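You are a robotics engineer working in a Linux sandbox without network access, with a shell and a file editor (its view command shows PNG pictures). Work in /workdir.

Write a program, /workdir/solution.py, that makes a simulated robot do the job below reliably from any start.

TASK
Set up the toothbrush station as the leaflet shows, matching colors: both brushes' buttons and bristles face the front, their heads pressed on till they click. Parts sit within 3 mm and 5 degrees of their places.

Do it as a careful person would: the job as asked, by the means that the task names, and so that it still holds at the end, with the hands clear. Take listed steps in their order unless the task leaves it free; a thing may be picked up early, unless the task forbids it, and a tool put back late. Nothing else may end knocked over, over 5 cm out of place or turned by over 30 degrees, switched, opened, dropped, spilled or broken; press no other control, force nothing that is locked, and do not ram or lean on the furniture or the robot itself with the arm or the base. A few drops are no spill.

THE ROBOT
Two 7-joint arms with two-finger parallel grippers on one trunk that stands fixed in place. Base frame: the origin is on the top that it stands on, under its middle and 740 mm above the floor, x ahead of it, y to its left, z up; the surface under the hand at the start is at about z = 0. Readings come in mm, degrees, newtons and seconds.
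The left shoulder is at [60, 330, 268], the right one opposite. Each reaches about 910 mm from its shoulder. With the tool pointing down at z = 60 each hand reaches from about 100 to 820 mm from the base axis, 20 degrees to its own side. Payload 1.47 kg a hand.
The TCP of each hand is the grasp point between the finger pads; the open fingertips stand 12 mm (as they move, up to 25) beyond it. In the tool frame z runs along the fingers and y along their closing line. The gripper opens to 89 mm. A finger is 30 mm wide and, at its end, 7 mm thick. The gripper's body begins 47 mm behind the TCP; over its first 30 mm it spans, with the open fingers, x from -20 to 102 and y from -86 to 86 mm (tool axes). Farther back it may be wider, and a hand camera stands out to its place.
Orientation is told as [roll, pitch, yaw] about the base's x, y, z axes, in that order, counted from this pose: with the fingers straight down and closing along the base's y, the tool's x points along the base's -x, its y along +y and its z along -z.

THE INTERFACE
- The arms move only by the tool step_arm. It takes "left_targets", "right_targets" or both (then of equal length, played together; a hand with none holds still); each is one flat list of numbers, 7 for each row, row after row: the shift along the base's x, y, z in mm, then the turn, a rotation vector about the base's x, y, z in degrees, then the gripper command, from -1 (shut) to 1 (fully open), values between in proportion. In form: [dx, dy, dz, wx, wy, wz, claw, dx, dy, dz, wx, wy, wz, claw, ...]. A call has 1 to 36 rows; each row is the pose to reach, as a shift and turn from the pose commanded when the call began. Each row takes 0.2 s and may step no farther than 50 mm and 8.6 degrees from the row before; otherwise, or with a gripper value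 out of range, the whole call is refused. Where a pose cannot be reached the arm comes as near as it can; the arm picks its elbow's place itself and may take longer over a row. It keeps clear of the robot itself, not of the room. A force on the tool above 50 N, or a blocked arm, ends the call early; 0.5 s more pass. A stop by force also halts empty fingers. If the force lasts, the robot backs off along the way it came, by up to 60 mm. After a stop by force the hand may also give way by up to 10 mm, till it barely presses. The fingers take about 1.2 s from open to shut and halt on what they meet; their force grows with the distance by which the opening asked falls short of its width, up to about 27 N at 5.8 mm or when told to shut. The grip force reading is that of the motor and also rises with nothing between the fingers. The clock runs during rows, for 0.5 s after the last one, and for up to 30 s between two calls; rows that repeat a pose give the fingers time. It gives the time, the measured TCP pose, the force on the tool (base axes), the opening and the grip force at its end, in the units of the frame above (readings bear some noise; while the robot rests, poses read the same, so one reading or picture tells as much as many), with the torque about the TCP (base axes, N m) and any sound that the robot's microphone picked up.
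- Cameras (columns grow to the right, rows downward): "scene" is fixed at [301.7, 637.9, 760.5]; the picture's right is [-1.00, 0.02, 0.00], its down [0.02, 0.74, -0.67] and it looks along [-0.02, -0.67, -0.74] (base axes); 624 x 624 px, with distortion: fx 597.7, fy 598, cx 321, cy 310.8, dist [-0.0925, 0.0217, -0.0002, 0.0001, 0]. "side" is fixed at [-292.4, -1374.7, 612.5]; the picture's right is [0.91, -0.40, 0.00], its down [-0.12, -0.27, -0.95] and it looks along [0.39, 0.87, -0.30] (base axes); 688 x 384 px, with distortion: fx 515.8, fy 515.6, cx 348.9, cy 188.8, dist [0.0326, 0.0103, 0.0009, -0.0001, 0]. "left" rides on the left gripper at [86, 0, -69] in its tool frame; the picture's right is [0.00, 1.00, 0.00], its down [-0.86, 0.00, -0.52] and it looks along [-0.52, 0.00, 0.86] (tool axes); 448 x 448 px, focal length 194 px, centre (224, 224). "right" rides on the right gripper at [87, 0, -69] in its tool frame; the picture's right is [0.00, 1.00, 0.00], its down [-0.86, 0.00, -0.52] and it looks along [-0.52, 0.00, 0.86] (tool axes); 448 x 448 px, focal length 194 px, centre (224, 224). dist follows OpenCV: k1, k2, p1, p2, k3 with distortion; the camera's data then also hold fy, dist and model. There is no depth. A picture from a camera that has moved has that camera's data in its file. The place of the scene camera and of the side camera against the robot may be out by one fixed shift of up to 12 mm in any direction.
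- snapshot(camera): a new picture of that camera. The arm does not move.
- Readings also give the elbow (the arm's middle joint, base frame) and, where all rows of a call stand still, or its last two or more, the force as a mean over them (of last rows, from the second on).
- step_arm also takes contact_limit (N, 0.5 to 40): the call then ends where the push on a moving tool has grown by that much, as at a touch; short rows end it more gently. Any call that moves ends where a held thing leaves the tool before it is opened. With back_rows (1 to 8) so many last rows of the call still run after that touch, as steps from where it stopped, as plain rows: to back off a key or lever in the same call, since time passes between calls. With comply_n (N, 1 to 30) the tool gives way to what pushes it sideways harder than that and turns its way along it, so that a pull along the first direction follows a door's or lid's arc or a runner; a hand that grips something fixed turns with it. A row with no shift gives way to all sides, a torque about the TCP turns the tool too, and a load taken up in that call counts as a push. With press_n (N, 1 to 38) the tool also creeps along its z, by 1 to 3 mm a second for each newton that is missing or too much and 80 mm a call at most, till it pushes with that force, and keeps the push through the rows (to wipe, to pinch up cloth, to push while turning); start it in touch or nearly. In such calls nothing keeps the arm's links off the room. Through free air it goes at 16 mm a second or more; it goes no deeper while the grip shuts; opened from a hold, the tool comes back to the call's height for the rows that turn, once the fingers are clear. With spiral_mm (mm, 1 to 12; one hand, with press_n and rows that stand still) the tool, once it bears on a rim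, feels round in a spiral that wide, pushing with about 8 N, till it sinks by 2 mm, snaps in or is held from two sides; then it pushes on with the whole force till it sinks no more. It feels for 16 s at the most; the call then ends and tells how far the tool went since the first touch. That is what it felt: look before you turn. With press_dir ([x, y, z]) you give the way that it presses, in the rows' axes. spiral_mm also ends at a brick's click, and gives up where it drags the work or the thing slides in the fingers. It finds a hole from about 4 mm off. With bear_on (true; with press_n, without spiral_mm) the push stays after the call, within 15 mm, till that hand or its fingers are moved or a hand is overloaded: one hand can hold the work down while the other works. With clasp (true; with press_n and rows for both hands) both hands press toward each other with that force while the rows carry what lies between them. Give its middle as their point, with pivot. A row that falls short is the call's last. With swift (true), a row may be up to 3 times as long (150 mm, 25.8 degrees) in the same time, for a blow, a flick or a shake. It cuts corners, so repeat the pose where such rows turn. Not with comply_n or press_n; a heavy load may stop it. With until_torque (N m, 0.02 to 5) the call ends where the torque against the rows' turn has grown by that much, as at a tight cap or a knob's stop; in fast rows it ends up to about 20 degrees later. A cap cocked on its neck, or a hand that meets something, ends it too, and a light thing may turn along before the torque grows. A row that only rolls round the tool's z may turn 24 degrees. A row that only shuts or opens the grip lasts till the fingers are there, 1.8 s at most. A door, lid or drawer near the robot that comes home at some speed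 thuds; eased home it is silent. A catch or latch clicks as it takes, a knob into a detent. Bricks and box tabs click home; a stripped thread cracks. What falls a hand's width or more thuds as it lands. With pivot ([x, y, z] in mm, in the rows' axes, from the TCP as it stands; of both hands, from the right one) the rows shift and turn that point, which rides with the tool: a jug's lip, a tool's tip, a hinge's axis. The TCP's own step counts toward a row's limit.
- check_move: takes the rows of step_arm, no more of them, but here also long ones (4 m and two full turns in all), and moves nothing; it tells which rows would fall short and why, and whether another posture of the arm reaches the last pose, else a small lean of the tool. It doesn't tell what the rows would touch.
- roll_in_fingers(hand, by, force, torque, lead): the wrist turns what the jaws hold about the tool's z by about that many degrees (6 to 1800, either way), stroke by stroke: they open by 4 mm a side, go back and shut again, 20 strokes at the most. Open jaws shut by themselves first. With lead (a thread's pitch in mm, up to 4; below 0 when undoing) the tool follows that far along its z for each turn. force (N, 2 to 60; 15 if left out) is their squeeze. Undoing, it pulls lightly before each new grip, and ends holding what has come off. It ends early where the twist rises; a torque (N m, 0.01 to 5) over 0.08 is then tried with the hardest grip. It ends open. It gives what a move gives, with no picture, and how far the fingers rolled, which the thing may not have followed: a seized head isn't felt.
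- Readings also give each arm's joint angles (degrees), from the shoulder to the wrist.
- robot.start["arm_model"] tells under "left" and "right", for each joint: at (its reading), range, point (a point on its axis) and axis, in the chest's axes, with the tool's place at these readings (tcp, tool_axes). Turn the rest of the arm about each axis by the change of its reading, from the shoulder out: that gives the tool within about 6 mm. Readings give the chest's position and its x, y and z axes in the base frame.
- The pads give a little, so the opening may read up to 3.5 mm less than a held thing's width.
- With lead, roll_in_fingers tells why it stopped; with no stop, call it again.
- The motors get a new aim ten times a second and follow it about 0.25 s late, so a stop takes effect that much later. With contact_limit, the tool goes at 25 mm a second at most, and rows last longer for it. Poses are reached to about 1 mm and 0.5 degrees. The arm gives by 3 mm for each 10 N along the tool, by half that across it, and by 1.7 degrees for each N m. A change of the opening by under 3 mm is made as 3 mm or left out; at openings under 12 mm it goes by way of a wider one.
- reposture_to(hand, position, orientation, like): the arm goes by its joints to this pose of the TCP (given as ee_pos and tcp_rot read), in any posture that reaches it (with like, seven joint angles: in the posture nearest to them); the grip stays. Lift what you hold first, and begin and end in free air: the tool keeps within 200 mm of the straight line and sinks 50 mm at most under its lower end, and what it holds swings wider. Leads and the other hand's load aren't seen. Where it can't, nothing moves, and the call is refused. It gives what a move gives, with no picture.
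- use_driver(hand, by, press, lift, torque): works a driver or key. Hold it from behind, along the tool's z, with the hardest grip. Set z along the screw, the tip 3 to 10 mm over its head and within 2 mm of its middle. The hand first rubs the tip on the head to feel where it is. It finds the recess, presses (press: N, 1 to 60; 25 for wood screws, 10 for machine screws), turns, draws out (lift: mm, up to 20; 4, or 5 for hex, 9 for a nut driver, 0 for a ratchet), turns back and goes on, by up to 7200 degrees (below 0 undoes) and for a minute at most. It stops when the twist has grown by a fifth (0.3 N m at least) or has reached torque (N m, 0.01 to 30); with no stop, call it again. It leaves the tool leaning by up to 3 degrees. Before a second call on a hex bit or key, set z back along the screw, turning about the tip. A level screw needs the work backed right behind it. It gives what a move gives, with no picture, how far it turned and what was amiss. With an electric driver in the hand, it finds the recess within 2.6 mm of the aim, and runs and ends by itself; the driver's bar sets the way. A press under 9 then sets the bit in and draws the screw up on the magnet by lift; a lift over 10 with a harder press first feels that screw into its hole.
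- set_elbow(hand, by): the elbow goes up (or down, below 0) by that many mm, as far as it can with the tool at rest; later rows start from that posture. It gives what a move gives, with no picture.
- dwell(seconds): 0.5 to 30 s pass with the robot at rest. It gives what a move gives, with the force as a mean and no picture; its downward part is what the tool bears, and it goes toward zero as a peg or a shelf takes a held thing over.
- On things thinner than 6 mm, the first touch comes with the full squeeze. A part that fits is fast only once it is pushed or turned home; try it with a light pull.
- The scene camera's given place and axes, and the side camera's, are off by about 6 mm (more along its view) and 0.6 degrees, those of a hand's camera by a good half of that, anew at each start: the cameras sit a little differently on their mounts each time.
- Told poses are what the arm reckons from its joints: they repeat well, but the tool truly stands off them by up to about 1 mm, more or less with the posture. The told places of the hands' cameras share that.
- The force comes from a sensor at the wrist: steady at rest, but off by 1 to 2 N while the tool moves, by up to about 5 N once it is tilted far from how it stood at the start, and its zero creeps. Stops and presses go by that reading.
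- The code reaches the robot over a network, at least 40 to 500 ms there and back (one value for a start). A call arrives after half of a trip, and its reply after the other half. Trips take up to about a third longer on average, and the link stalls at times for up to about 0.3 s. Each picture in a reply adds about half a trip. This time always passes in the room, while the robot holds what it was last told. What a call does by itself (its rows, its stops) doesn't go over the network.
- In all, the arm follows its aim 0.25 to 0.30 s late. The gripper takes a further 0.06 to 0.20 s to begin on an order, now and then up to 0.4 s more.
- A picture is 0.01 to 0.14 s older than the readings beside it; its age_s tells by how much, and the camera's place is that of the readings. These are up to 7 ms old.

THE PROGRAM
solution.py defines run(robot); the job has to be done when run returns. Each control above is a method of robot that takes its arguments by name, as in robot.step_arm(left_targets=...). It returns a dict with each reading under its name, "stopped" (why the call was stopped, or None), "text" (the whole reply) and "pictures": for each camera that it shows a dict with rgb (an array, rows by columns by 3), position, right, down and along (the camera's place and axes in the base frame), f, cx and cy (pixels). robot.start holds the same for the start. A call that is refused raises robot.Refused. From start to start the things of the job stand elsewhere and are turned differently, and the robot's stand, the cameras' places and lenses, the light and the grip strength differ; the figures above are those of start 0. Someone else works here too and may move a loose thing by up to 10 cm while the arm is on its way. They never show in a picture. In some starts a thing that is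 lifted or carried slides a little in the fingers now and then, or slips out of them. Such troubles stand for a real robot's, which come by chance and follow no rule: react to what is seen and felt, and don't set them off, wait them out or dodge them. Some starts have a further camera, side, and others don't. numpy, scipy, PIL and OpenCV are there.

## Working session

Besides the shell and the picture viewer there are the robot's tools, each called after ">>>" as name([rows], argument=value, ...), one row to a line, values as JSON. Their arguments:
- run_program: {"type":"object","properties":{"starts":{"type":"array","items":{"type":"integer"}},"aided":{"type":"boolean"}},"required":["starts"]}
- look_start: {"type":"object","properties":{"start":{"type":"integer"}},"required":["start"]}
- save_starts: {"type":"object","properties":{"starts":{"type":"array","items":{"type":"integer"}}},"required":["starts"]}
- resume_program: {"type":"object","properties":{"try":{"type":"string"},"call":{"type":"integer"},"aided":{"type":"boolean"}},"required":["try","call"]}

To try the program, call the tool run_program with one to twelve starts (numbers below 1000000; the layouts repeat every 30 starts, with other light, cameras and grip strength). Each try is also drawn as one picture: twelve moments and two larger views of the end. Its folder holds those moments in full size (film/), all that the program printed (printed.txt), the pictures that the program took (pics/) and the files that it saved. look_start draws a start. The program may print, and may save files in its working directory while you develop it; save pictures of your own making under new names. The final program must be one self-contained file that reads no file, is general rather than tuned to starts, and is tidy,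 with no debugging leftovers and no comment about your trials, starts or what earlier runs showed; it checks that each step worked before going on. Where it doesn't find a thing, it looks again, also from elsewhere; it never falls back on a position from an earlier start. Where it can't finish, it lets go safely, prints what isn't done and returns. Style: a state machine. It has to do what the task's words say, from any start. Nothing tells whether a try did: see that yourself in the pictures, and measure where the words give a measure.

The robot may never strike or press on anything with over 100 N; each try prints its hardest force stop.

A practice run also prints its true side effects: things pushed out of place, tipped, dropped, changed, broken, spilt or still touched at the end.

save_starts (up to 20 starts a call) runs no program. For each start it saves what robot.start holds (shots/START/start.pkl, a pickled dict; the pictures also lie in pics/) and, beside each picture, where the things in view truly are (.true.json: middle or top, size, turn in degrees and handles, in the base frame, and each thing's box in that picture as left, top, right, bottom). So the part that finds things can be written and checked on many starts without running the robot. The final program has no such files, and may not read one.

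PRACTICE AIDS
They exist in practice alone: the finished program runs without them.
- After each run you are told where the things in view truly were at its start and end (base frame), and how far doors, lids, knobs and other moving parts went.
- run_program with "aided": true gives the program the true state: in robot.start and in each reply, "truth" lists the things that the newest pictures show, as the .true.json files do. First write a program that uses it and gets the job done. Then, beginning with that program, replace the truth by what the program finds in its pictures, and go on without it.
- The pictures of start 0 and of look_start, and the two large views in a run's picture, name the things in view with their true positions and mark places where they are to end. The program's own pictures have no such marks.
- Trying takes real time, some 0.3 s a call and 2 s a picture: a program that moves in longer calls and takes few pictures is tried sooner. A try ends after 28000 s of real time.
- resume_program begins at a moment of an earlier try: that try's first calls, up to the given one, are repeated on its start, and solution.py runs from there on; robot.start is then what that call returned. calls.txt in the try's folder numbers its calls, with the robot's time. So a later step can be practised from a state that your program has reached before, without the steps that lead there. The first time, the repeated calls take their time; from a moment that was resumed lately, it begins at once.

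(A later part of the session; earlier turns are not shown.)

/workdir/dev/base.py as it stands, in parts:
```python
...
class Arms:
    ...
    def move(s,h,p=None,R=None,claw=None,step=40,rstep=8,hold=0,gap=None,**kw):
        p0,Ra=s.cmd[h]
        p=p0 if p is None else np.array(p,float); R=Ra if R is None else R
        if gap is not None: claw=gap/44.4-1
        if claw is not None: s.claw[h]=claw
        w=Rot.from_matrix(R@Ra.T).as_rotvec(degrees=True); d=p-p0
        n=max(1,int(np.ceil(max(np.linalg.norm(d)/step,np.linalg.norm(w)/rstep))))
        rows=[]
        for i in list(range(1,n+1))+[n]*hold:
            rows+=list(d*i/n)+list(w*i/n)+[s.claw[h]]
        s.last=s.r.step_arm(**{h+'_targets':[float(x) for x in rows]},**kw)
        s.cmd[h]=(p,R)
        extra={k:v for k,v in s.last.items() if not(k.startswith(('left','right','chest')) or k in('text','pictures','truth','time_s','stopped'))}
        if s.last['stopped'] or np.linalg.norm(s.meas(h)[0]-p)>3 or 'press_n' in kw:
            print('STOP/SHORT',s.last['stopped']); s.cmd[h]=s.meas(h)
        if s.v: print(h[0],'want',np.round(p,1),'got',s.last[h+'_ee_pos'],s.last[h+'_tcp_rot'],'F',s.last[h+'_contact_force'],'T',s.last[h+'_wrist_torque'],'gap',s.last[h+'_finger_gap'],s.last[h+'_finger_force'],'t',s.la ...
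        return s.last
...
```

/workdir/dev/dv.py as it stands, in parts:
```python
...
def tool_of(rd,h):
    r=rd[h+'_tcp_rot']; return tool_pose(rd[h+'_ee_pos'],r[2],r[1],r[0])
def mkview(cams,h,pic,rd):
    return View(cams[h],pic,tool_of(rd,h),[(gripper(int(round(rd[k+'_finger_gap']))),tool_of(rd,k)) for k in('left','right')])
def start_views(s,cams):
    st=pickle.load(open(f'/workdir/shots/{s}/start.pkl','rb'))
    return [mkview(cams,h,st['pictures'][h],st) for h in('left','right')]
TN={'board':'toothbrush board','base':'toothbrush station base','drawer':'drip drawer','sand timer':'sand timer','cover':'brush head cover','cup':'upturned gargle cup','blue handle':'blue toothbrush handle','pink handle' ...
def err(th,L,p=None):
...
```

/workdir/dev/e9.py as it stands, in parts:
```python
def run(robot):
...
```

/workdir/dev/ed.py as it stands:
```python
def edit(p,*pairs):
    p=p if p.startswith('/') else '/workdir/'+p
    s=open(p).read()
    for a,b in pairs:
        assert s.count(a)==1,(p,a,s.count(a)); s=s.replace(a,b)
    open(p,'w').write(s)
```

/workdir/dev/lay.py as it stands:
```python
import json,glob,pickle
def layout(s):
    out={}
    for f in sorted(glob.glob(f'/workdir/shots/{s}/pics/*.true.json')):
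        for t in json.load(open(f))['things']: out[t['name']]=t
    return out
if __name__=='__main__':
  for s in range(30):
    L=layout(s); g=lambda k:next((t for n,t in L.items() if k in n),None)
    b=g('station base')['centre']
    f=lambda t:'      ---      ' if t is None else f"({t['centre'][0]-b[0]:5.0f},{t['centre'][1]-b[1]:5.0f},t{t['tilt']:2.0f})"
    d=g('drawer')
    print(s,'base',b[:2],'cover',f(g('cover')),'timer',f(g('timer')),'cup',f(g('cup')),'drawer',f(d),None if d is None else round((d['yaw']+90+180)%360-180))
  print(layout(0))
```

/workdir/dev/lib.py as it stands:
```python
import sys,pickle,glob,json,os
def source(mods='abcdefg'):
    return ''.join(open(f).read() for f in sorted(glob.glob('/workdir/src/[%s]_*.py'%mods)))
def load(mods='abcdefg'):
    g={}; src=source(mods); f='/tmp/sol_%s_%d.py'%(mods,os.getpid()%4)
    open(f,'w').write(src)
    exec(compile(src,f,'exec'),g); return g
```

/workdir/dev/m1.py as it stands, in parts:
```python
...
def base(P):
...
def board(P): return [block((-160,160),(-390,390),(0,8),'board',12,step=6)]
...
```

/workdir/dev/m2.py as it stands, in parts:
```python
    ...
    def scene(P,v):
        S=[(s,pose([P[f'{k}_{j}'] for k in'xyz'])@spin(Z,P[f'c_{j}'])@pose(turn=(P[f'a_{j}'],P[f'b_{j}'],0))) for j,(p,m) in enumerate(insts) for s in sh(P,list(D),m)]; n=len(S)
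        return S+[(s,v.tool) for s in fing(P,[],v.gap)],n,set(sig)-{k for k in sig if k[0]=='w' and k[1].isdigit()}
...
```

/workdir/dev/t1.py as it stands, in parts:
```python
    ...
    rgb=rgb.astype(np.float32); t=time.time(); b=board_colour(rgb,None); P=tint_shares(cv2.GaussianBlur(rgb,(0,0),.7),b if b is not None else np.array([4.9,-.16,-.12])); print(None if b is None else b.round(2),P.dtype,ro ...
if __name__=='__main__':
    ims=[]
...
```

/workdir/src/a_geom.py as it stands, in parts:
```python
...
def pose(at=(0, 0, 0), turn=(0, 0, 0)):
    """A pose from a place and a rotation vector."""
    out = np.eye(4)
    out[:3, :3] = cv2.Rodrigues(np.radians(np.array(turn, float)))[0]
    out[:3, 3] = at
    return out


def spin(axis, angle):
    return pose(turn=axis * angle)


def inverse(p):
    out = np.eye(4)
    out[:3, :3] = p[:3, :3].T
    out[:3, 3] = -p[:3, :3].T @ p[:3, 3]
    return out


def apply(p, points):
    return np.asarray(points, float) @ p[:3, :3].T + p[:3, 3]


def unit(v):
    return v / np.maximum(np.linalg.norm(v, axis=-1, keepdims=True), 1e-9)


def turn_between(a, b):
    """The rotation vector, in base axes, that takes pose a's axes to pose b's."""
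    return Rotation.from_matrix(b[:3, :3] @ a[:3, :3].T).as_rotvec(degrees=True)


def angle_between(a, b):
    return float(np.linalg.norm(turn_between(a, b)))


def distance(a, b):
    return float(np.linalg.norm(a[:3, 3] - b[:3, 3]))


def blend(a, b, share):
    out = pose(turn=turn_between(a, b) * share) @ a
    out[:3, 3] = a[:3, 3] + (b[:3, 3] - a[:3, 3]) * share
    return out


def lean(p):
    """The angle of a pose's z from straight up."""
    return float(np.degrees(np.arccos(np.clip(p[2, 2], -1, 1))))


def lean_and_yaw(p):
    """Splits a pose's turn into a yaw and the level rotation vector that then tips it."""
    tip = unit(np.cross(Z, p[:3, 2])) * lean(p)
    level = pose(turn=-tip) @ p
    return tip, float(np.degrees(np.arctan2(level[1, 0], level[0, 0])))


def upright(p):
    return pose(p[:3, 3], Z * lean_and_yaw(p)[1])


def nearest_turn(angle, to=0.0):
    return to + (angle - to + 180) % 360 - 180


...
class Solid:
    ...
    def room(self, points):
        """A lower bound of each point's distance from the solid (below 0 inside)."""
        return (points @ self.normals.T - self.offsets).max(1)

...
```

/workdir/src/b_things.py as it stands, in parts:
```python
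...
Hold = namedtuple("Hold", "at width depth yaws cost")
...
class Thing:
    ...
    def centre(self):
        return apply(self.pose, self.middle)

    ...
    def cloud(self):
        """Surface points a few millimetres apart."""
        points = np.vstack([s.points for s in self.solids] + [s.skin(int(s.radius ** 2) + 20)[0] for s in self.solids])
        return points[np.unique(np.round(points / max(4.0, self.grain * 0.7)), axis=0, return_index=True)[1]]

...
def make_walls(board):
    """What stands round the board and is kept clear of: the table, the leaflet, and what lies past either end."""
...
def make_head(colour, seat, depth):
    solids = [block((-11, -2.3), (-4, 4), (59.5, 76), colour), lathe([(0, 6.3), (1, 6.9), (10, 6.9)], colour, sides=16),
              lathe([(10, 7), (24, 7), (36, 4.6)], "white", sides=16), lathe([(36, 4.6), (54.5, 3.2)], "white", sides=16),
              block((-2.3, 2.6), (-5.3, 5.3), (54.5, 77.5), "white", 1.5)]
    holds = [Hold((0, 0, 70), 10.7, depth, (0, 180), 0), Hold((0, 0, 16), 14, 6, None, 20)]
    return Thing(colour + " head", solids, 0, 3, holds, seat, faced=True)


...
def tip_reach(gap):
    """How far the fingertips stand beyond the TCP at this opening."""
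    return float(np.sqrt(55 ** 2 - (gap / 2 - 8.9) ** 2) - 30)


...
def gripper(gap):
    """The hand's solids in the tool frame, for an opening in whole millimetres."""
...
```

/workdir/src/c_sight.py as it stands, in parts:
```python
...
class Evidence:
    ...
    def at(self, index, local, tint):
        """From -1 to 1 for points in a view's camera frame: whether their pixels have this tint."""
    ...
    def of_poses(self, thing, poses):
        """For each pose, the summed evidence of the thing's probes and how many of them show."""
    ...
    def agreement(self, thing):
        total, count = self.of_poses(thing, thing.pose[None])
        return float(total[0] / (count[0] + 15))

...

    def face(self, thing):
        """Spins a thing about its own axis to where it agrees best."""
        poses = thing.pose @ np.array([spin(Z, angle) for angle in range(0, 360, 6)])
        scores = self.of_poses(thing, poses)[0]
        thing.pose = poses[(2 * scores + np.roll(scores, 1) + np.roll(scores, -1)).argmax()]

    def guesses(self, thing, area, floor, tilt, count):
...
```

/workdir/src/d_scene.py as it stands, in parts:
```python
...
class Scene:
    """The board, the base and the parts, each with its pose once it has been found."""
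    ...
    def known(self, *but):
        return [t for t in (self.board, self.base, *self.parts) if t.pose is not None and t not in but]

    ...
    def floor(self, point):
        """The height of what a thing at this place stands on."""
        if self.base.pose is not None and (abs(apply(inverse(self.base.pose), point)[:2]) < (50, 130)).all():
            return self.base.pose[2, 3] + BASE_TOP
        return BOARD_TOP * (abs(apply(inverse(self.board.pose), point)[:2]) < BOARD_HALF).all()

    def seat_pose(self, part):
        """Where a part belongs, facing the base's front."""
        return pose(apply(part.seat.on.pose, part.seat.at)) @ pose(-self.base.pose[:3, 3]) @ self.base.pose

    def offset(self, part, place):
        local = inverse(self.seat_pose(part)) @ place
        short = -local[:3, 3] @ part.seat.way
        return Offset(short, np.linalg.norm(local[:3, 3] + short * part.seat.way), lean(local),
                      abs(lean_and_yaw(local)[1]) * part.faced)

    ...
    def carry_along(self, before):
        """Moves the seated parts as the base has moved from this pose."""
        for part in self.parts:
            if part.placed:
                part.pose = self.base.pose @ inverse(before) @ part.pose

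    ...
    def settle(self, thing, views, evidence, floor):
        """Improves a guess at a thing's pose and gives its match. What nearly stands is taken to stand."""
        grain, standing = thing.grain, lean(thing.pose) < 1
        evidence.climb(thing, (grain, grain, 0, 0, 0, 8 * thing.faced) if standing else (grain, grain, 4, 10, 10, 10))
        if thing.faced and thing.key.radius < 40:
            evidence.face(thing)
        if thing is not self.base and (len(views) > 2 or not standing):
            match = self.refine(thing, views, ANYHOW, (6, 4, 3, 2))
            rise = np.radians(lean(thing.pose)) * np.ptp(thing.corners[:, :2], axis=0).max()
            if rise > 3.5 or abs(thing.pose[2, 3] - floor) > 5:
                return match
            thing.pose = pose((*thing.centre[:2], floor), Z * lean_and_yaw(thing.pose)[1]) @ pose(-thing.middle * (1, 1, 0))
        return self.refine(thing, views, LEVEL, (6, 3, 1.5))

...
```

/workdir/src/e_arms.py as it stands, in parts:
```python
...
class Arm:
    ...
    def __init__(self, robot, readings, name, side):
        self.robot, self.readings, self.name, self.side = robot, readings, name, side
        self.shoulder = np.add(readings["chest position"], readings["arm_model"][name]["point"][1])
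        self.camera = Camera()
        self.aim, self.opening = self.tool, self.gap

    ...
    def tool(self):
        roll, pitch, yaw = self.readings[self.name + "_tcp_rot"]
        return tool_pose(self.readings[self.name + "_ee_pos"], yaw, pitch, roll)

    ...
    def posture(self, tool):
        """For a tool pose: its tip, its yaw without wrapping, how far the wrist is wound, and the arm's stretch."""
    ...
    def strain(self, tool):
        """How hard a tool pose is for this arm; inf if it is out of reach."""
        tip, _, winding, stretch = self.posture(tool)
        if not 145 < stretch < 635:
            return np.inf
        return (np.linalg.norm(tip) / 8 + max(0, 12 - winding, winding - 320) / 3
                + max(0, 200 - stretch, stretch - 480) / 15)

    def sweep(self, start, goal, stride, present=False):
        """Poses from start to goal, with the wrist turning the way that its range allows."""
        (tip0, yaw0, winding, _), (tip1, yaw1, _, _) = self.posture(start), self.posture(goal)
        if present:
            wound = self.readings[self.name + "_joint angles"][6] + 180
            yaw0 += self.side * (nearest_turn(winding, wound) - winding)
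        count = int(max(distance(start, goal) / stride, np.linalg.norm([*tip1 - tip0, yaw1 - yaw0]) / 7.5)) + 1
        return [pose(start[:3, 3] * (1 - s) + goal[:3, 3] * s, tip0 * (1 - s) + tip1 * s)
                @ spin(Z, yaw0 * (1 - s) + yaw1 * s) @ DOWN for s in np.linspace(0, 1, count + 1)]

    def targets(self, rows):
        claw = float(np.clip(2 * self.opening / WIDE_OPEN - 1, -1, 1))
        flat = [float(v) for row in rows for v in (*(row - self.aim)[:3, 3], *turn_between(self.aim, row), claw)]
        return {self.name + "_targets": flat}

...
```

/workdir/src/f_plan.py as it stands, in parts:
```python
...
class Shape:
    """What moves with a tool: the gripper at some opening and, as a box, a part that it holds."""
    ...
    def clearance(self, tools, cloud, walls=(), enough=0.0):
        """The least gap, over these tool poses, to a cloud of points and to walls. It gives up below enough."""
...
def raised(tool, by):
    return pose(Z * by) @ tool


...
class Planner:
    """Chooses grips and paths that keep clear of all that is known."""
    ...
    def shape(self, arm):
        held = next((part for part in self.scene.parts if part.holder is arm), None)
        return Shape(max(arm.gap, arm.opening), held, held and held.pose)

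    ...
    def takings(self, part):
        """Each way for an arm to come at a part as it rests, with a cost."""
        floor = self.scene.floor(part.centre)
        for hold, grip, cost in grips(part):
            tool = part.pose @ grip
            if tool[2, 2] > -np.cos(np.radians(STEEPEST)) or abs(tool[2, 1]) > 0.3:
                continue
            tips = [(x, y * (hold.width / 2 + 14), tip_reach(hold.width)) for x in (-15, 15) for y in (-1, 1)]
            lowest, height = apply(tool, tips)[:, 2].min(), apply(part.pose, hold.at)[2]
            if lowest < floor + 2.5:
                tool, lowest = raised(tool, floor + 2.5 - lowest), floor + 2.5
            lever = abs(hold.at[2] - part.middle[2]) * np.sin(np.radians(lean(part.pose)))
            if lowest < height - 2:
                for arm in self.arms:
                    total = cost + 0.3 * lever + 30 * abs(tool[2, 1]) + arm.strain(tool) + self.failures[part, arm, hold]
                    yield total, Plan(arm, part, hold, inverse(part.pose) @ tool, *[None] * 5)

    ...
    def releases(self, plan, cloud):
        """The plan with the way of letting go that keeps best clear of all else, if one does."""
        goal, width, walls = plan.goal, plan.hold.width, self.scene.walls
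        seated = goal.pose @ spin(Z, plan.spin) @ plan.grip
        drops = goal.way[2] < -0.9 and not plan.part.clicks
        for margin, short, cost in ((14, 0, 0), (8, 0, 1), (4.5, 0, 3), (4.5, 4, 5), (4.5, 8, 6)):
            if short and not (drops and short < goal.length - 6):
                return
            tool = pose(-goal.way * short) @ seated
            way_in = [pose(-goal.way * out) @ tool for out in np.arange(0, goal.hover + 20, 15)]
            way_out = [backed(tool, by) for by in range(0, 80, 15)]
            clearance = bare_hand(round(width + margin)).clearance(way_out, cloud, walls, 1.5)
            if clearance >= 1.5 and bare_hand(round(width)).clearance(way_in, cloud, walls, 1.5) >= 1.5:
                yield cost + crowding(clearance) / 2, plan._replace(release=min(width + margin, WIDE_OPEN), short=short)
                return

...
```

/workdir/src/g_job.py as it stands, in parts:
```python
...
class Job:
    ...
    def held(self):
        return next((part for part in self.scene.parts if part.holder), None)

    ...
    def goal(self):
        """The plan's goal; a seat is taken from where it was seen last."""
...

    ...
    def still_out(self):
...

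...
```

```bash
cd /workdir; cat > dev/mock.py <<'E'
"""offline stand-in for the robot: python mock.py START [flags m,s,d,b] [seed]"""
from dv import *
import copy
class Refused(Exception): pass
CAP={'drawer':1.7,'sand timer':1.1,'cover':3,'cup':2,'head':2.1,'handle':2}
PLAY={'drawer':1.6,'sand timer':.9,'cover':2.7,'cup':1,'head':.8,'handle':1.2}
def kind(t): return t.name if t.name in CAP else t.name.split()[-1]
MT=np.eye(4); MT[:3,:3]=np.array([[0,1,0],[-.857,0,-.515],[-.515,0,.857]]).T; MT[:3,:3]=Rotation.from_matrix(MT[:3,:3]).as_matrix(); MT[:3,3]=(86,0,-69)
uu,vv=np.meshgrid(np.arange(448),np.arange(448)); RAYS=unit(np.stack([(uu-223.5)/194,(vv-223.5)/194,np.ones_like(uu,float)],-1))
def rgb_of(m):
    l,a,b=PALETTE[MATERIALS.index(m)] if m!='hidden' else (-1.8,.13,.13); a+=-.15; b+=-.19; g=np.log(150)+l-(a+b)/3
    return np.exp([g+a,g,g+b])-10
class Mock:
    Refused=Refused
    def __init__(s,start,flags='',seed=0,verbose=False):
        s.rng=np.random.default_rng(start*100+seed); s.flags=flags; s.v=verbose; s.t=0; s.pics=0; s.log=[]; s.ncalls=0; s.spent=0; s.order=[]
        st=pickle.load(open(f'/workdir/shots/{start}/start.pkl','rb')); s.st=st; L=layout(start)
        s.W=Scene(); W=s.W
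        for th in [W.board,W.base]+W.parts:
            t=L[TN[th.name]]; R=spin(Z,t['yaw']+90); tilt=t.get('tilt',0)
            if tilt>3: R=(spin(Y,-tilt) if tilt<45 else spin(Z,s.rng.uniform(0,360))@spin(Y,90))@R
            th.pose=pose(np.array(t['centre'])-apply(R,th.middle))@R
            if th is W.board: th.pose[2,3]=8
            elif tilt<=3: th.pose[2,3]=8.6
            elif tilt>45: th.pose[2,3]+=-apply(th.pose,th.corners)[:,2].min()
            else: th.pose[2,3]+=.3-apply(th.pose,th.corners)[:,2].min()
        W.walls=make_walls(W.board); s.P=Planner(W,[])
        s.cmd={h:tool_of(st,h) for h in('left','right')}; s.at=dict(s.cmd); s.gap={h:88.8 for h in s.cmd}; s.held={h:None for h in s.cmd}
        s.mount={h:pose(s.rng.normal(0,1,3)*(2,2,5),s.rng.normal(0,.3,3)) for h in s.cmd}
        s.arm={h:Arm(None,st,h,1 if h=='left' else -1) for h in s.cmd}; s.moved=set(); s.fate={}
        s.start=s.readings(); s.start['arm_model']=st['arm_model']; s.start['pictures']={h:s.render(h) for h in s.cmd}
    def note(s,*a):
        m=' '.join(map(str,a))
        if not s.log or s.log[-1]!=m:
            s.log.append(m)
            if s.v: print('      MOCK',m)
    def readings(s,**k):
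        r=dict(stopped=None,text='',time_s=s.t); r['chest position']=[0,0,268]
        for h,p in s.at.items():
            r[h+'_ee_pos']=list(np.round(p[:3,3],1)); r[h+'_tcp_rot']=list(np.round(Rotation.from_matrix((p@DOWN)[:3,:3]).as_euler('xyz',degrees=True),1))
            r[h+'_finger_gap']=s.gap[h]; r[h+'_joint angles']=[0]*6+[s.arm[h].posture(p)[2]-180]; r[h+'_elbow']=[0,0,500]; r[h+'_contact_force']=[0,0,0]
        r.update(k); return r
    def render(s,h):
        told=s.at[h]@MT; eye=pose(s.rng.normal(0,.3,3))@told@s.mount[h]
        img=np.ones((448,448,3))*rgb_of('table'); dep=np.full((448,448),np.inf); items=[]
        for k in s.at: items+=[(so,s.at[k]) for so in gripper(round(s.gap[k]))[:-1]]
        for t in s.W.known(): items+=[(so,t.pose) for so in t.solids]
        items.sort(key=lambda x:x[0].material in('glass','lid'))
        for so,pl in items:
            loc=inverse(pl)@eye; c=apply(inverse(loc),so.corners)
            if (c[:,2]<5).all(): continue
            if (c[:,2]>5).all():
                u=223.5+194*c[:,:2]/c[:,2:]; lo=np.clip(np.floor(u.min(0)).astype(int),0,448); hi=np.clip(np.ceil(u.max(0)).astype(int)+1,0,448)
            else: lo,hi=(0,0),(448,448)
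            sl=(slice(lo[1],hi[1]),slice(lo[0],hi[0])); r=RAYS[sl]
            if not r.size: continue
            rays=r.reshape(-1,3)@loc[:3,:3].T; d=so.hit(loc[:3,3],rays); ok=d<dep[sl].ravel()
            if not ok.any(): continue
            pts=loc[:3,3]+rays[ok]*d[ok,None]; n=so.normals[(pts@so.normals.T-so.offsets).argmax(1)]@pl[:3,:3].T
            col=(rgb_of(so.material)+10)*(.78+.22*(n@unit(np.array([-.3,.2,1]))))[:,None]-10; ok=ok.reshape(r.shape[:2])
            if so.material=='glass': col=.3*img[sl][ok]+.7*col
            img[sl][ok]=col; dep[sl][ok]=d.reshape(ok.shape)[ok]
        img=cv2.GaussianBlur(img,(0,0),.8)+s.rng.normal(0,1.5,img.shape)
        return dict(rgb=np.clip(img,0,255).astype(np.uint8),position=told[:3,3],right=told[:3,0],down=told[:3,1],along=told[:3,2],f=194,cx=224,cy=224)
    def snapshot(s,camera):
        t0=time.process_time(); s.pics+=1; s.t+=.4; r=s.readings(pictures={camera:s.render(camera)}); s.spent+=time.process_time()-t0; return r
    def rows(s,kw):
        h='left' if 'left_targets' in kw else 'right'; a=np.array(kw[h+'_targets']).reshape(-1,7)
        if not 1<=len(a)<=36: s.note('REFUSED rows',len(a)); raise Refused()
        out=[]
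        for r in a:
            p=pose(turn=r[3:6])@s.cmd[h]; p[:3,3]=s.cmd[h][:3,3]+r[:3]; out.append(p)
        return h,a,out
    def ok(s,h,p): return 138<s.arm[h].posture(p)[3]<645
    def check_move(s,**kw):
        h,a,rows=s.rows(kw); s.t+=.3
        return dict(text='every row is in reach' if all(s.ok(h,p) for p in rows) else 'hand would fall short')
    def set_elbow(s,**k): return s.readings()
    def contact(s,h,tool,limit):
        W=s.W; part=s.held[h] and s.held[h][0]; skip=[part]
        if part:
            pl=tool@s.held[h][1]; off=W.offset(part,pl); k=kind(part)
            if k=='drawer':
                loc=inverse(raised(W.seat_pose(part),1.8))@pl; tip=apply(loc,(72.4,0,0)); off=off._replace(beside=max(abs(tip[1]),abs(tip[2])))
            if off.beside<9 and off.short<part.seat.hover and off.lean<12:
                skip+=[W.base,part.seat.on]+([p for p in W.parts if p.placed and kind(p)=='head'] if k=='cover' else [])
                if off.short<part.seat.length:
                    if off.beside>CAP[k] and not s.inside: return 'rim %s %.1f'%(part.name,off.beside)
                    s.inside=True
                    if part.clicks and not part.clicked and off.short<12:
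                        if (limit or 50)<12: return 'friction'
                        if off.short<2: part.clicked=True; s.heard='snap'
                    if off.short<0: return 'seat'
                else: s.inside=False
            else:
                pts=apply(pl,part.corners); low=pts[pts[:,2].argmin()]
                if low[2]<W.floor(low)-.6: return 'floor'
            for o in W.known(W.board,*skip):
                if np.linalg.norm(o.centre-apply(pl,part.middle))<250:
                    c=apply(inverse(pl)@o.pose,o.cloud()); c=c[((c>part.low)&(c<part.high)).all(1)]
                    if len(c) and min(so.room(c).min() for so in part.solids)<-.8: return 'held %s hits %s'%(part.name,o.name)
        sh=bare_hand(round(s.gap[h]))
        for o in W.known(W.board,part):
            if np.linalg.norm(o.centre-tool[:3,3])<330 and sh.clearance([tool],apply(o.pose,o.cloud()),enough=-99)<-.3: return 'hand hits '+o.name
        if sh.clearance([tool],np.zeros((0,3)),W.walls,-99)<-.3: return 'hand hits wall'
    inside=False
    def drop(s,part,far):
        W=s.W; c=part.centre
        for k in range(300):
            R=spin(Z,s.rng.uniform(0,360))@spin(Y,0 if kind(part)=='drawer' else 90)@spin(Z,s.rng.choice([90,180,270]) if part.faced else 0)
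            q=c+s.rng.normal(0,far+k/3,3); part.pose=pose(q-apply(R,part.middle))@R; part.pose[2,3]+=8-apply(part.pose,part.corners)[:,2].min()
            if s.free(part): return
    def free(s,part,room=6):
        W=s.W
        if (abs(apply(inverse(W.board.pose),part.centre)[:2])>BOARD_HALF-20).any(): return False
        return Shape(0,part,SAME,hand=False).clearance([part.pose],s.P.cloud(W.known(part)))>room
    def fingers(s,h,want):
        W=s.W; tool=s.at[h]
        if s.held[h]:
            if want>s.gap[h]:
                part=s.held[h][0]; s.held[h]=None; s.gap[h]=want; off=W.offset(part,part.pose)
                if s.inside:
                    S=W.seat_pose(part); loc=inverse(S)@part.pose; lat=loc[:3,3]+off.short*part.seat.way; lat*=min(1,PLAY[kind(part)]/max(np.linalg.norm(lat),1e-6))
                    if kind(part)=='drawer': part.pose=S@pose((-max(0,off.short),lat[1],0))
                    else: part.pose=S@pose(lat+Z*(12 if part.clicks and not part.clicked else 0),Z*lean_and_yaw(loc)[1])
                    part.placed=True; s.order.append(part.name)
                else:
                    low=apply(part.pose,part.corners)[:,2].min()-W.floor(part.centre)
                    if low<5 and lean(part.pose)<8: part.pose=upright(part.pose); part.pose[2,3]=W.floor(part.centre)+.5; s.note('set down',part.name)
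                    elif low<5 and lean(part.pose)>70: part.pose[2,3]-=low; s.note('laid down',part.name)
                    else: s.note('DROPPED by release',part.name,low); s.drop(part,20)
                s.inside=False
            return
        if want<s.gap[h]:
            tip=tip_reach(max(want,20))
            for p in W.parts:
                c=apply(inverse(tool)@p.pose,np.vstack([p.cloud()]+[so.points for so in p.solids])); c=c[(abs(c[:,0])<15)&(abs(c[:,1])<s.gap[h]/2+1)&(c[:,2]<tip)&(c[:,2]>tip-38)]
                if len(c)>3 and np.ptp(c[:,1])>want:
                    rel=inverse(tool)@p.pose
                    if kind(p) in('head','drawer') and abs(rel[1,1])>.9 and np.ptp(c[:,1])<20 and (kind(p)=='drawer' or apply(inverse(rel),c)[:,2].min()>50):
                        m=c.mean(0); rel=pose(m)@pose(turn=np.degrees(np.cross(rel[:3,1],Y*np.sign(rel[1,1]))))@pose(-m)@rel; w=10.7 if kind(p)=='head' else 16
                        rel=pose(-Y*apply(rel,p.holds[0].at)[1])@rel
                    else: w=np.ptp(c[:,1]); rel=pose(-Y*(c[:,1].max()+c[:,1].min())/2)@rel
                    s.held[h]=[p,rel]; s.gap[h]=w; p.pose=tool@rel; s.inside=p.placed; p.placed=False; s.grab=tool[:3,3].copy(); s.grabpt=c.mean(0)
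                    s.fate=dict(slide='s' in s.flags and s.rng.random()<.4,drop='d' in s.flags and s.rng.random()<.2,at=s.rng.uniform(40,200)); return
        s.gap[h]=want
    def disturb(s,h):
        W=s.W; tool=s.at[h]
        if s.held[h]:
            part,rel=s.held[h]
            if np.linalg.norm(tool[:3,3]-s.grab)>s.fate['at']:
                if s.fate.pop('slide',0):
                    d=inverse(tool)[:3,:3]@(-Z*s.rng.uniform(2,6)); d[1]=0; d[0]+=s.rng.normal(0,1.5); a=s.rng.normal(0,3)
                    s.held[h][1]=pose(s.grabpt+d,Y*a)@pose(-s.grabpt)@rel; s.note('slide',part.name,d,round(a,1))
                if s.fate.pop('drop',0):
                    s.held[h]=None; s.gap[h]=0; s.drop(part,25); s.note('slip',part.name,part.centre); return True
        elif 'm' in s.flags and s.pics>=8:
            part=next((p for p in W.parts if not p.placed),None)
            if part and part not in s.moved and np.linalg.norm(part.centre-tool[:3,3])<s.rng.uniform(130,220):
                s.moved.add(part)
                if s.rng.random()<.4:
                    th=W.base if 'b' in s.flags and s.rng.random()<.4 else part; p0=th.pose
                    for k in range(60):
                        a=s.rng.uniform(0,6.3); th.pose=pose(s.rng.uniform(20,100)*np.array([np.cos(a),np.sin(a),0]))@p0@spin(Z,s.rng.normal(0,25 if th is part else 4))
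                        if th is W.base:
                            if Shape(0,th,SAME,hand=False).clearance([th.pose],s.P.cloud([p for p in W.parts if not p.placed]))>15 and abs(th.centre[0]-W.board.centre[0]-20)<40: W.carry_along(p0); s.note('moved base',th.centre); break
                        elif lean(p0)<1 and s.free(part,12): s.note('moved',part.name,part.centre); break
                    else: th.pose=p0
    def step_arm(s,contact_limit=None,**kw):
        t0=time.process_time(); r=s._step(contact_limit,kw); s.spent+=time.process_time()-t0; return r
    def _step(s,limit,kw):
        h,a,rows=s.rows(kw); s.ncalls+=1; s.heard=None; stop=None; s.t+=.8
        d=np.diff(np.vstack([np.zeros(6),a[:,:6]]),axis=0)
        if np.linalg.norm(d[:,:3],axis=1).max()>50 or max(angle_between(p,q) for p,q in zip([s.cmd[h]]+rows,rows))>8.6 or abs(a[:,6]).max()>1: s.note('REFUSED step'); raise Refused()
        want=(a[0,6]+1)*44.4
        if abs(want-s.gap[h])>1 and not(s.held[h] and want<s.gap[h]): s.fingers(h,want); s.t+=.5
        noise=pose(s.rng.normal(0,.33,3)) if abs(d).max()>.01 else s.at[h]@inverse(s.cmd[h])
        for row in rows:
            p0=s.cmd[h]; dist=distance(p0,row); s.t+=max(.2,dist/25 if limit else 0)
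            if not s.ok(h,row): s.note('FELL SHORT',row[:3,3]); break
            w0,w1=s.arm[h].posture(p0)[2],s.arm[h].posture(row)[2]
            if abs(w0-w1)>180: s.note('WINDING',round(w0),round(w1))
            n=int(max(dist,2*angle_between(p0,row))/(.7 if limit else 12))+1
            for i in range(n):
                p=blend(p0,row,(i+1)/n); c=s.contact(h,noise@p,limit) if dist>.01 else None
                if c and limit and not s.contact(h,s.at[h],limit): stop=c; break
                if c and not limit and c not in('seat','friction'): s.note('COLLISION',c)
                s.cmd[h]=p; s.at[h]=noise@p
                if s.held[h]: s.held[h][0].pose=s.at[h]@s.held[h][1]
            if stop:
                if stop not in('seat','friction','floor'): s.note('touch',stop)
                break
            if s.disturb(h): stop='the held thing left'; break
        k=dict(stopped=stop)
        if s.heard: k['heard']=s.heard
        return s.readings(**k)
    def verdict(s):
        W=s.W; bad=[]
        for p in W.parts:
            o=W.offset(p,p.pose)
            if max(abs(o.short),o.beside)>3 or max(o.lean,o.spun)>5 or p.clicks and not p.clicked: bad.append((p.name,np.array(o)))
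        return bad
def trace(job,mock=None,verbose=True):
    def wrap(name):
        f=getattr(job,name)
        def g():
            t0=time.process_time(); sp=mock.spent
            try: return f()
            finally:
                p=job.plan; dt=time.process_time()-t0-(mock.spent-sp); x=''
                if name=='choose' and p:
                    t=p.part.pose@p.grip if p.part.pose is not None else SAME; e=p.goal.pose@spin(Z,p.spin)@p.grip
                    x=f'{p.part.name} {p.arm.name} hold z{p.hold.at[2]} pick {np.r_[p.arm.posture(t)[0][:2],p.arm.posture(t)[1:]]} place {np.r_[p.arm.posture(e)[0][:2],p.arm.posture(e)[1:]]} open {p.opening} rel {p.release} short {p.short} {"SEAT" if p.goal.length else "ASIDE"}'
                if name in('survey','find'):
                    x=' '.join(f'{a.name}:{"--" if a.pose is None else np.round(np.linalg.norm(a.centre-b.centre),1)}' for a,b in zip([job.scene.base]+job.scene.parts,[mock.W.base]+mock.W.parts))
                if verbose: print(f'{mock.t:5.0f} {name:9s} {dt:4.1f}s',x)
        g.__name__=name; return g
    for n in 'find_station survey find choose approach grasp carry align replan put_down insert back_off press release verify lose recover give_up inspect finish'.split(): setattr(job,n,wrap(n))
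if __name__=='__main__':
    starts=eval(sys.argv[1]); one=isinstance(starts,int); flags=sys.argv[2] if len(sys.argv)>2 else ''; seed=int(sys.argv[3]) if len(sys.argv)>3 else 0
    for st in [starts] if one else starts:
        t0=time.process_time(); m=Mock(st,flags,seed,one); job=Job(m); trace(job,m,one)
        try: job.run()
        except Exception:
            import traceback; traceback.print_exc()
        print('START',st,flags,seed,'BAD' if m.verdict() else 'ok',m.verdict(),'sim %.0f pics %d calls %d cpu %.0f'%(m.t,m.pics,m.ncalls,time.process_time()-t0-m.spent),'' if one else m.log,flush=True)
E
cd dev; export OMP_NUM_THREADS=1 OPENBLAS_NUM_THREADS=1; time timeout 550 python mock.py 9
```

```text
    0 find_station  0.5s 
   38 survey     7.1s base:0.5 drawer:0.5 sand timer:0.4 green head:0.6 yellow head:0.4 cover:0.6 cup:0.4 pink handle:0.4 blue handle:0.3 blue head:0.5 pink head:0.5
   39 choose     0.1s drawer right hold z10 pick [ -0.   -0.    0.   75.6 507.6] place [  0.    0.    0.   56.4 404.6] open 32 rel 30 short 0 SEAT
   50 approach   0.1s 
   55 grasp      0.0s 
   59 carry      0.0s 
   59 align      0.2s 
   65 insert     0.0s 
   69 release    0.0s 
   69 verify     0.1s 
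   69 choose     0.3s sand timer left hold z68 pick [  0.   -0.   60.   76.6 244.8] place [  0.   -0.    0.   35.2 386. ] open 37.6 rel 35.6 short 0 SEAT
   78 approach   0.1s 
   84 grasp      0.0s 
   88 carry      0.0s 
   88 align      0.2s 
      MOCK touch rim sand timer 1.1
   91 insert     0.0s 
   92 back_off   0.0s 
   93 align      0.2s 
   96 insert     0.0s 
   99 release    0.0s 
  100 verify     0.1s 
  100 choose     0.1s green head left hold z70 pick [ -0.1  -0.1 180.9 238.  478.1] place [ -0.   -0.  180.  225.2 418.6] open 26.7 rel 24.7 short 0 SEAT
  109 approach   0.1s 
  114 grasp      0.0s 
  117 carry      0.0s 
  118 align      0.2s 
  121 insert     0.0s 
  124 release    0.0s 
  125 verify     0.1s 
  125 choose     2.2s yellow head right hold z16 pick [  -0.1    0.  -270.5  313.   220.9] place [   0.    -0.1 -270.   311.3  377.4] open 30 rel 28 short 0 SEAT
  140 approach   0.1s 
  147 grasp      0.0s 
  152 carry      0.1s 
  152 align      0.2s 
  155 insert     0.0s 
  158 release    0.0s 
  159 verify     0.1s 
  159 choose     0.2s cover right hold z104 pick [  0.1   0.1  -0.   28.2 367.4] place [ -0.   -0.    0.   42.3 405. ] open 33.5 rel 31.5 short 0 SEAT
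  170 approach   0.1s 
  175 grasp      0.0s 
  179 carry      0.0s 
  179 align      0.2s 
  185 insert     0.0s 
  188 release    0.0s 
  189 verify     0.1s 
  189 choose     0.9s cup left hold z68 pick [-10.   17.3  30.   14.7 183.5] place [-10.   17.3  30.   46.6 370.4] open 69.5 rel 67.5 short 0 SEAT
  197 approach   0.1s 
  203 grasp      0.0s 
  207 carry      0.0s 
  207 align      0.2s 
  210 insert     0.0s 
  214 release    0.0s 
  214 verify     0.1s 
  214 choose     0.1s pink handle left hold z128 pick [ -0.   -0.    4.5  15.3 324.8] place [  0.   -0.   30.   72.2 387.1] open 40.4 rel 38.4 short 0 SEAT
  218 approach   0.1s 
  225 grasp      0.0s 
  230 carry      0.1s 
  230 align      0.2s 
  234 insert     0.0s 
  237 release    0.0s 
  237 verify     0.1s 
  238 choose     0.1s blue handle left hold z128 pick [  0.   -0.1  49.6  48.  318.5] place [  0.   -0.1  30.1  65.8 352.7] open 40.4 rel 38.4 short 0 SEAT
  242 approach   0.1s 
  249 grasp      0.0s 
  253 carry      0.1s 
  254 align      0.2s 
  257 insert     0.0s 
  261 release    0.0s 
  261 verify     0.1s 
  261 choose     0.1s blue head left hold z70 pick [ -0.1  -0.  159.9 227.6 501.5] place [  0.   -0.1 180.  215.8 398.5] open 26.7 rel 24.7 short 0 SEAT
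  268 approach   0.1s 
  273 grasp      0.0s 
  279 carry      0.1s 
  280 align      0.2s 
  282 insert     0.0s 
  284 press      0.0s 
  287 release    0.0s 
  288 verify     0.1s 
  288 choose     0.1s pink head right hold z70 pick [  -0.1   -0.1 -154.3  177.9  258.1] place [   0.    -0.1 -180.1  229.4  477.8] open 26.7 rel 24.7 short 0 SEAT
  299 approach   0.1s 
  305 grasp      0.0s 
  310 carry      0.1s 
  310 align      0.2s 
  313 insert     0.0s 
  315 press      0.0s 
  318 release    0.0s 
  318 verify     0.1s 
  319 choose     0.1s pink head right hold z70 pick [   0.3    0.1 -219.3  268.2  477.8] place [   0.    -0.1 -179.8  229.1  478.1] open 26.7 rel 24.7 short 0 SEAT
  322 approach   0.1s 
  323 choose     0.1s pink head right hold z70 pick [   0.2    0.1 -181.5  230.5  477.7] place [   0.    -0.1 -179.8  229.1  478.1] open 26.7 rel 24.7 short 0 SEAT
  326 approach   0.1s 
  332 grasp      0.0s 
  333 insert     0.0s 
  333 press      0.0s 
  336 release    0.0s 
  337 verify     0.1s 
  337 choose     0.1s pink head right hold z70 pick [  0.1  -0.7 -39.8  89.3 475.4] place [ -0.   -0.1   0.   49.2 477.8] open 26.7 rel 24.7 short 0 SEAT
  343 approach   0.1s 
  344 choose     0.1s pink head right hold z70 pick [   0.1   -0.6 -179.9  229.2  476.9] place [  -0.    -0.1 -180.   229.2  477.8] open 26.7 rel 24.7 short 0 SEAT
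  350 approach   0.1s 
  355 grasp      0.0s 
  356 insert     0.0s 
  356 press      0.0s 
  359 release    0.0s 
  360 verify     0.1s 
  360 choose     0.0s pink head right hold z70 pick [   0.2   -0.1 -182.6  231.7  478. ] place [  -0.    -0.1 -180.   229.2  477.8] open 26.7 rel 24.7 short 0 SEAT
  367 inspect    0.1s 
The toothbrush station is set up.
  372 finish     0.0s 
START 9  0 ok [] sim 372 pics 46 calls 121 cpu 18 
real	0m29.289s
user	0m28.544s
sys	0m0.694s
```

```bash
cd /workdir/dev; python - <<'E'
from ed import edit
edit('src/b_things.py',
('''    holds = [Hold((0, 0, 70), 10.7, depth, (0, 180), 0), Hold((0, 0, 16), 14, 6, None, 20)]''',
'''    holds = [Hold((0, 0, 70), 10.7, depth, (0,), 0), Hold((0, 0, 70), 10.7, depth, (180,), 12),
             Hold((0, 0, 16), 14, 6, None, 22)]'''))
edit('src/c_sight.py',
('''    def face(self, thing):
        """Spins a thing about its own axis to where it agrees best."""
        poses = thing.pose @ np.array([spin(Z, angle) for angle in range(0, 360, 6)])
        scores = self.of_poses(thing, poses)[0]
        thing.pose = poses[(2 * scores + np.roll(scores, 1) + np.roll(scores, -1)).argmax()]
''','''    def face(self, thing, gain=0):
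        """Spins a thing about its own axis to where it agrees best, if that is better by this gain."""
        poses = thing.pose @ np.array([spin(Z, angle) for angle in range(0, 360, 6)])
        scores = self.of_poses(thing, poses)[0]
        scores = (2 * scores + np.roll(scores, 1) + np.roll(scores, -1)) / 4
        if scores.max() > scores[0] + gain:
            thing.pose = poses[scores.argmax()]
'''))
edit('src/d_scene.py',
('''        if thing.faced and thing.key.radius < 40:
            evidence.face(thing)
            if angle_between(before, thing.pose) < 15:
                thing.pose = before
        if self.refine(thing, [view], doubt, (7, 4, 2.5, 1.5)).share > 0.4 and evidence.agreement(thing) > -0.25:
''','''        if thing.faced and thing.key.radius < 40:
            self.refine(thing, [view], doubt, (7, 4))
            evidence.face(thing, 12)
        if self.refine(thing, [view], doubt, (7, 4, 2.5, 1.5)).share > 0.4 and evidence.agreement(thing) > -0.25:
'''))
edit('src/f_plan.py',
("(4.5, 4, 5), (4.5, 8, 6)):","(4.5, 4, 4), (4.5, 8.5, 5)):"),
('''                    total = cost + 0.3 * lever + 30 * abs(tool[2, 1]) + arm.strain(tool) + self.failures[part, arm, hold]
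''','''                    total = cost + 0.3 * lever + 30 * abs(tool[2, 1]) + self.failures[part, arm, hold]
                    total += arm.strain(tool) + max(0, -arm.side * tool[1, 3]) / 50
'''))
E
cat > rec.py <<'E'


# ====================================================================== development recorder (not in the final file)
import pickle, time, traceback
np.set_printoptions(precision=1, suppress=True, linewidth=220)
TN={'board':'toothbrush board','base':'toothbrush station base','drawer':'drip drawer','sand timer':'sand timer','cover':'brush head cover','cup':'upturned gargle cup','blue handle':'blue toothbrush handle','pink handle':'pink toothbrush handle',**{c+' head':c+' brush head' for c in('green','yellow','blue','pink')}}
class Tape:
    def __init__(s,robot):
        s.r=robot; s.Refused=robot.Refused; s.truth={}; s.t=0; s.state=''; s.job=None
        s.start=dict(robot.start); s.start['pictures']={k:v for k,v in robot.start['pictures'].items() if k in('left','right')}
        s.calls=[('start',{},s.start,'',None)]; s.see(s.start)
    def see(s,r):
        s.truth.update({t['name']:t for t in r.get('truth') or []}); s.t=r.get('time_s',s.t)
    def __getattr__(s,name):
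        def call(**kw):
            try: r=getattr(s.r,name)(**kw)
            except s.Refused as e:
                print('      REFUSED',name,e); s.calls.append((name,kw,None,s.state,None)); raise
            sc=s.job.scene; belief={t.name:(None if t.pose is None else t.pose.copy(),t.holder and t.holder.name,t.placed) for t in [sc.board,sc.base]+sc.parts} if name=='snapshot' else None
            s.calls.append((name,kw,r,s.state,belief)); s.see(r); n=len(s.calls)-1
            if name=='step_arm':
                h='left' if 'left_targets' in kw else 'right'; arm=next(a for a in s.job.arms if a.name==h)
                miss=np.array(r[h+'_ee_pos'])-arm.aim[:3,3]-kw[h+'_targets'][-7:-4]
                print(f'      #{n} {h[0]} rows {len(kw[h+"_targets"])//7} lim {kw.get("contact_limit")} at',r[h+'_ee_pos'],r[h+'_tcp_rot'],'miss',miss,'F',r[h+'_contact_force'],'gap',r[h+'_finger_gap'],'elb',round(r[h+'_elbow'][2]),'J7',round(r[h+'_joint angles'][6]),(r['stopped'] or '')[:90].replace("the force on the tool changed by as much as was asked; the comman","touch"),r.get('heard',''))
            elif name=='check_move':
                if 'every row' not in r['text']: print(f'      #{n} check',r['text'][:300].replace('\n',' | '))
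            elif name!='snapshot': print(f'      #{n}',name,kw)
            else: print(f'      #{n} picture {kw["camera"]}', 'readings' if 'left_ee_pos' in r else '')
            return r
        return call
    def err(s,th):
        t=s.truth.get(TN[th.name])
        if th.pose is None: return th.name+' MISSING'
        p=th.holder.tool@th.pose if th.holder else th.pose; c=apply(p,th.middle)
        if t is None: return f'{th.name} at {c} yaw {lean_and_yaw(p)[1]:.0f} lean {lean(p):.0f}'
        return f"{th.name} err {c-t['centre']}"+(f" yaw {nearest_turn(lean_and_yaw(p)[1]-t['yaw']-90):.1f}" if th.faced else '')+f" lean {lean(p):.1f}/{t.get('tilt')}"
def run(robot):
    tape=Tape(robot); job=tape.job=Job(tape); sc=job.scene; T0=time.time(); notes=[]
    def wrap(name):
        f=getattr(job,name)
        def g():
            tape.state=name; t0=time.process_time(); p0=job.plan; del notes[:]
            try: return f()
            finally:
                p=job.plan; x=''
                if name in('choose','replan','put_down') and p and p is not p0 and p.part.pose is not None:
                    t=p.arm.aim if p.part.holder else p.part.pose@p.grip; e=p.goal.pose@spin(Z,p.spin)@p.grip
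                    x=f'{p.part.name} {p.arm.name} hold z{p.hold.at[2]} pick {np.r_[p.arm.posture(t)[0][:2],p.arm.posture(t)[1:]]} place {np.r_[p.arm.posture(e)[0][:2],p.arm.posture(e)[1:]]} open {p.opening} rel {p.release} short {p.short} {"SEAT" if p.goal.length else "ASIDE"}'
                elif name in('find_station','survey','find','inspect'):
                    x=''.join('\n        '+tape.err(t) for t in [sc.board,sc.base]+sc.parts*(name!='find_station'))+'\n        mounts '+str([np.round(a.camera.mount,2).tolist() for a in job.arms])
                elif p and name in('approach','align','verify','insert','press','grasp'):
                    x=tape.err(p.part)+' | '+tape.err(sc.base)
                    if name=='align' and p.part.holder: d=p.part.pose@p.grip; x+=f' | in hand {apply(p.part.pose,p.part.pivot)-apply(inverse(p.grip),p.part.pivot)} {turn_between(SAME,d)}'
                    if name in('insert','press') and p.part.holder: x+=f' | out {job.still_out():.1f}'
                    if name=='verify' and p.part.pose is not None and sc.base.pose is not None: x+=f' | off {np.array(sc.offset(p.part,p.part.pose))} placed {p.part.placed}'
                if notes and name!='survey': x+='\n        fits '+' '.join(notes)
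                print(f'{tape.t:5.0f} {time.time()-T0:5.0f} {name.upper():9s} {time.process_time()-t0:.1f}s',x)
        return g
    for n in 'find_station survey find choose approach grasp carry align replan put_down insert back_off press release verify lose recover give_up inspect finish'.split():
        if hasattr(job,n): setattr(job,n,wrap(n))
    refine,forget=sc.refine,sc.forget
    def refine2(thing,*a,**k):
        m=refine(thing,*a,**k); notes.append(f'{thing.name}:{m.share:.2f}/{m.length:.0f}'); return m
    def forget2(thing): print('      FORGET',thing.name); forget(thing)
    sc.refine,sc.forget=refine2,forget2
    try: job.run()
    except Exception: print(traceback.format_exc())
    finally: pickle.dump(tape.calls,open('tape.pkl','wb'))
E
cat > build.py <<'E'
import sys; from lib import *
src=source()
if sys.argv[1:]!=['final']: src+=open('/workdir/dev/rec.py').read()
open('/workdir/solution.py','w').write(src); print(len(src.splitlines()),'lines')
E
python build.py; export OMP_NUM_THREADS=1 OPENBLAS_NUM_THREADS=1
python - <<'E' 2>&1 | cut -c1-200 | tail -32
from mock import *
g={}; exec(open('/workdir/solution.py').read(),g); import os; os.chdir('/tmp'); m=Mock(0); g['run'](m); print(m.verdict(),m.log)
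E
(python mock.py "range(0,30)" > /tmp/mock_a.txt 2>&1 &)
```

```text
1698 lines
      #52 picture right readings
      #53 r rows 16 lim None at [np.float64(287.8), np.float64(-219.9), np.float64(240.1)] [np.float64(-0.0), np.float64(0.0), np.float64(-170.0)] miss [-0.2  0.2  0.1] F [0, 0, 0] gap 32.0 elb 500 J7
      #54 picture right readings
      #55 r rows 22 lim None at [np.float64(330.8), np.float64(-399.5), np.float64(379.7)] [np.float64(-0.0), np.float64(0.0), np.float64(-50.0)] miss [ 0.8  0.5 -0.3] F [0, 0, 0] gap 32.0 elb 500 J7 
      #56 l rows 11 lim None at [np.float64(248.2), np.float64(220.1), np.float64(259.9)] [np.float64(-0.0), np.float64(-0.0), np.float64(15.0)] miss [ 0.2  0.2 -0.1] F [0, 0, 0] gap 88.8 elb 500 J7 -
      #57 picture left readings
      #58 l rows 9 lim None at [np.float64(188.3), np.float64(79.7), np.float64(234.9)] [np.float64(0.0), np.float64(-25.0), np.float64(5.0)] miss [ 0.3 -0.2 -0.1] F [0, 0, 0] gap 88.8 elb 500 J7 -90 
      #59 picture left readings
      #60 l rows 17 lim None at [np.float64(307.9), np.float64(29.4), np.float64(234.6)] [np.float64(-0.0), np.float64(-0.0), np.float64(90.0)] miss [-0.1 -0.5 -0.4] F [0, 0, 0] gap 88.8 elb 500 J7 -4
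      #61 picture left readings
      #62 l rows 16 lim None at [np.float64(288.2), np.float64(159.8), np.float64(240.9)] [np.float64(-0.0), np.float64(-0.0), np.float64(170.0)] miss [ 0.2 -0.1  0.9] F [0, 0, 0] gap 88.8 elb 500 J7 
      #63 picture left readings
  142    18 FIND      3.2s 
        board at [308.  -30.1   3.7] yaw -0 lean 0
        base at [348.  -29.9  33.5] yaw -0 lean 0
        drawer at [125.9 117.6  16. ] yaw 50 lean 8
        sand timer at [444.3 287.3  47.9] yaw -0 lean 0
        green head at [ 306.2 -230.    47.2] yaw -1 lean 0
        yellow head at [ 226.  -230.    47.2] yaw 0 lean 0
        cover at [ 414.1 -267.1   63.4] yaw 0 lean 0
        cup at [231.1 343.2  48.4] yaw 0 lean 0
        pink handle at [378.7 159.9  90.9] yaw 172 lean 0
        blue handle at [378.2 240.2  90.9] yaw 20 lean 0
        blue head at [ 226.  -299.    47.2] yaw -20 lean 0
        pink head at [ 306.2 -301.1   47.2] yaw 25 lean 0
        mounts [[2.81, 2.12, -3.43, -0.37, -0.21, 0.01], [0.31, -0.31, 3.56, 0.03, -0.17, 0.12]]
        fits drawer:0.30/1284 drawer:0.49/1269 drawer:0.10/1252 drawer:0.11/1200 drawer:0.12/1263 drawer:0.10/1156 drawer:0.18/1384
  142    19 CHOOSE    1.1s 
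      #64 l rows 22 lim None at [np.float64(329.4), np.float64(400.6), np.float64(379.1)] [np.float64(-0.0), np.float64(-0.0), np.float64(50.0)] miss [-0.6  0.6 -0.9] F [0, 0, 0] gap 88.8 elb 500 J7 -
Not in place: drawer, sand timer, green head, yellow head, cover, cup, pink handle, blue handle, blue head, pink head
  148    19 FINISH    0.0s 
[('drawer', array([143.5, 180.6,   7. , 130. ])), ('sand timer', array([-26. , 323.6,   0. ,   0. ])), ('green head', array([-34. , 126.5,   0. ,   0. ])), ('yellow head', array([-34. , 153.7,   0. , 
```

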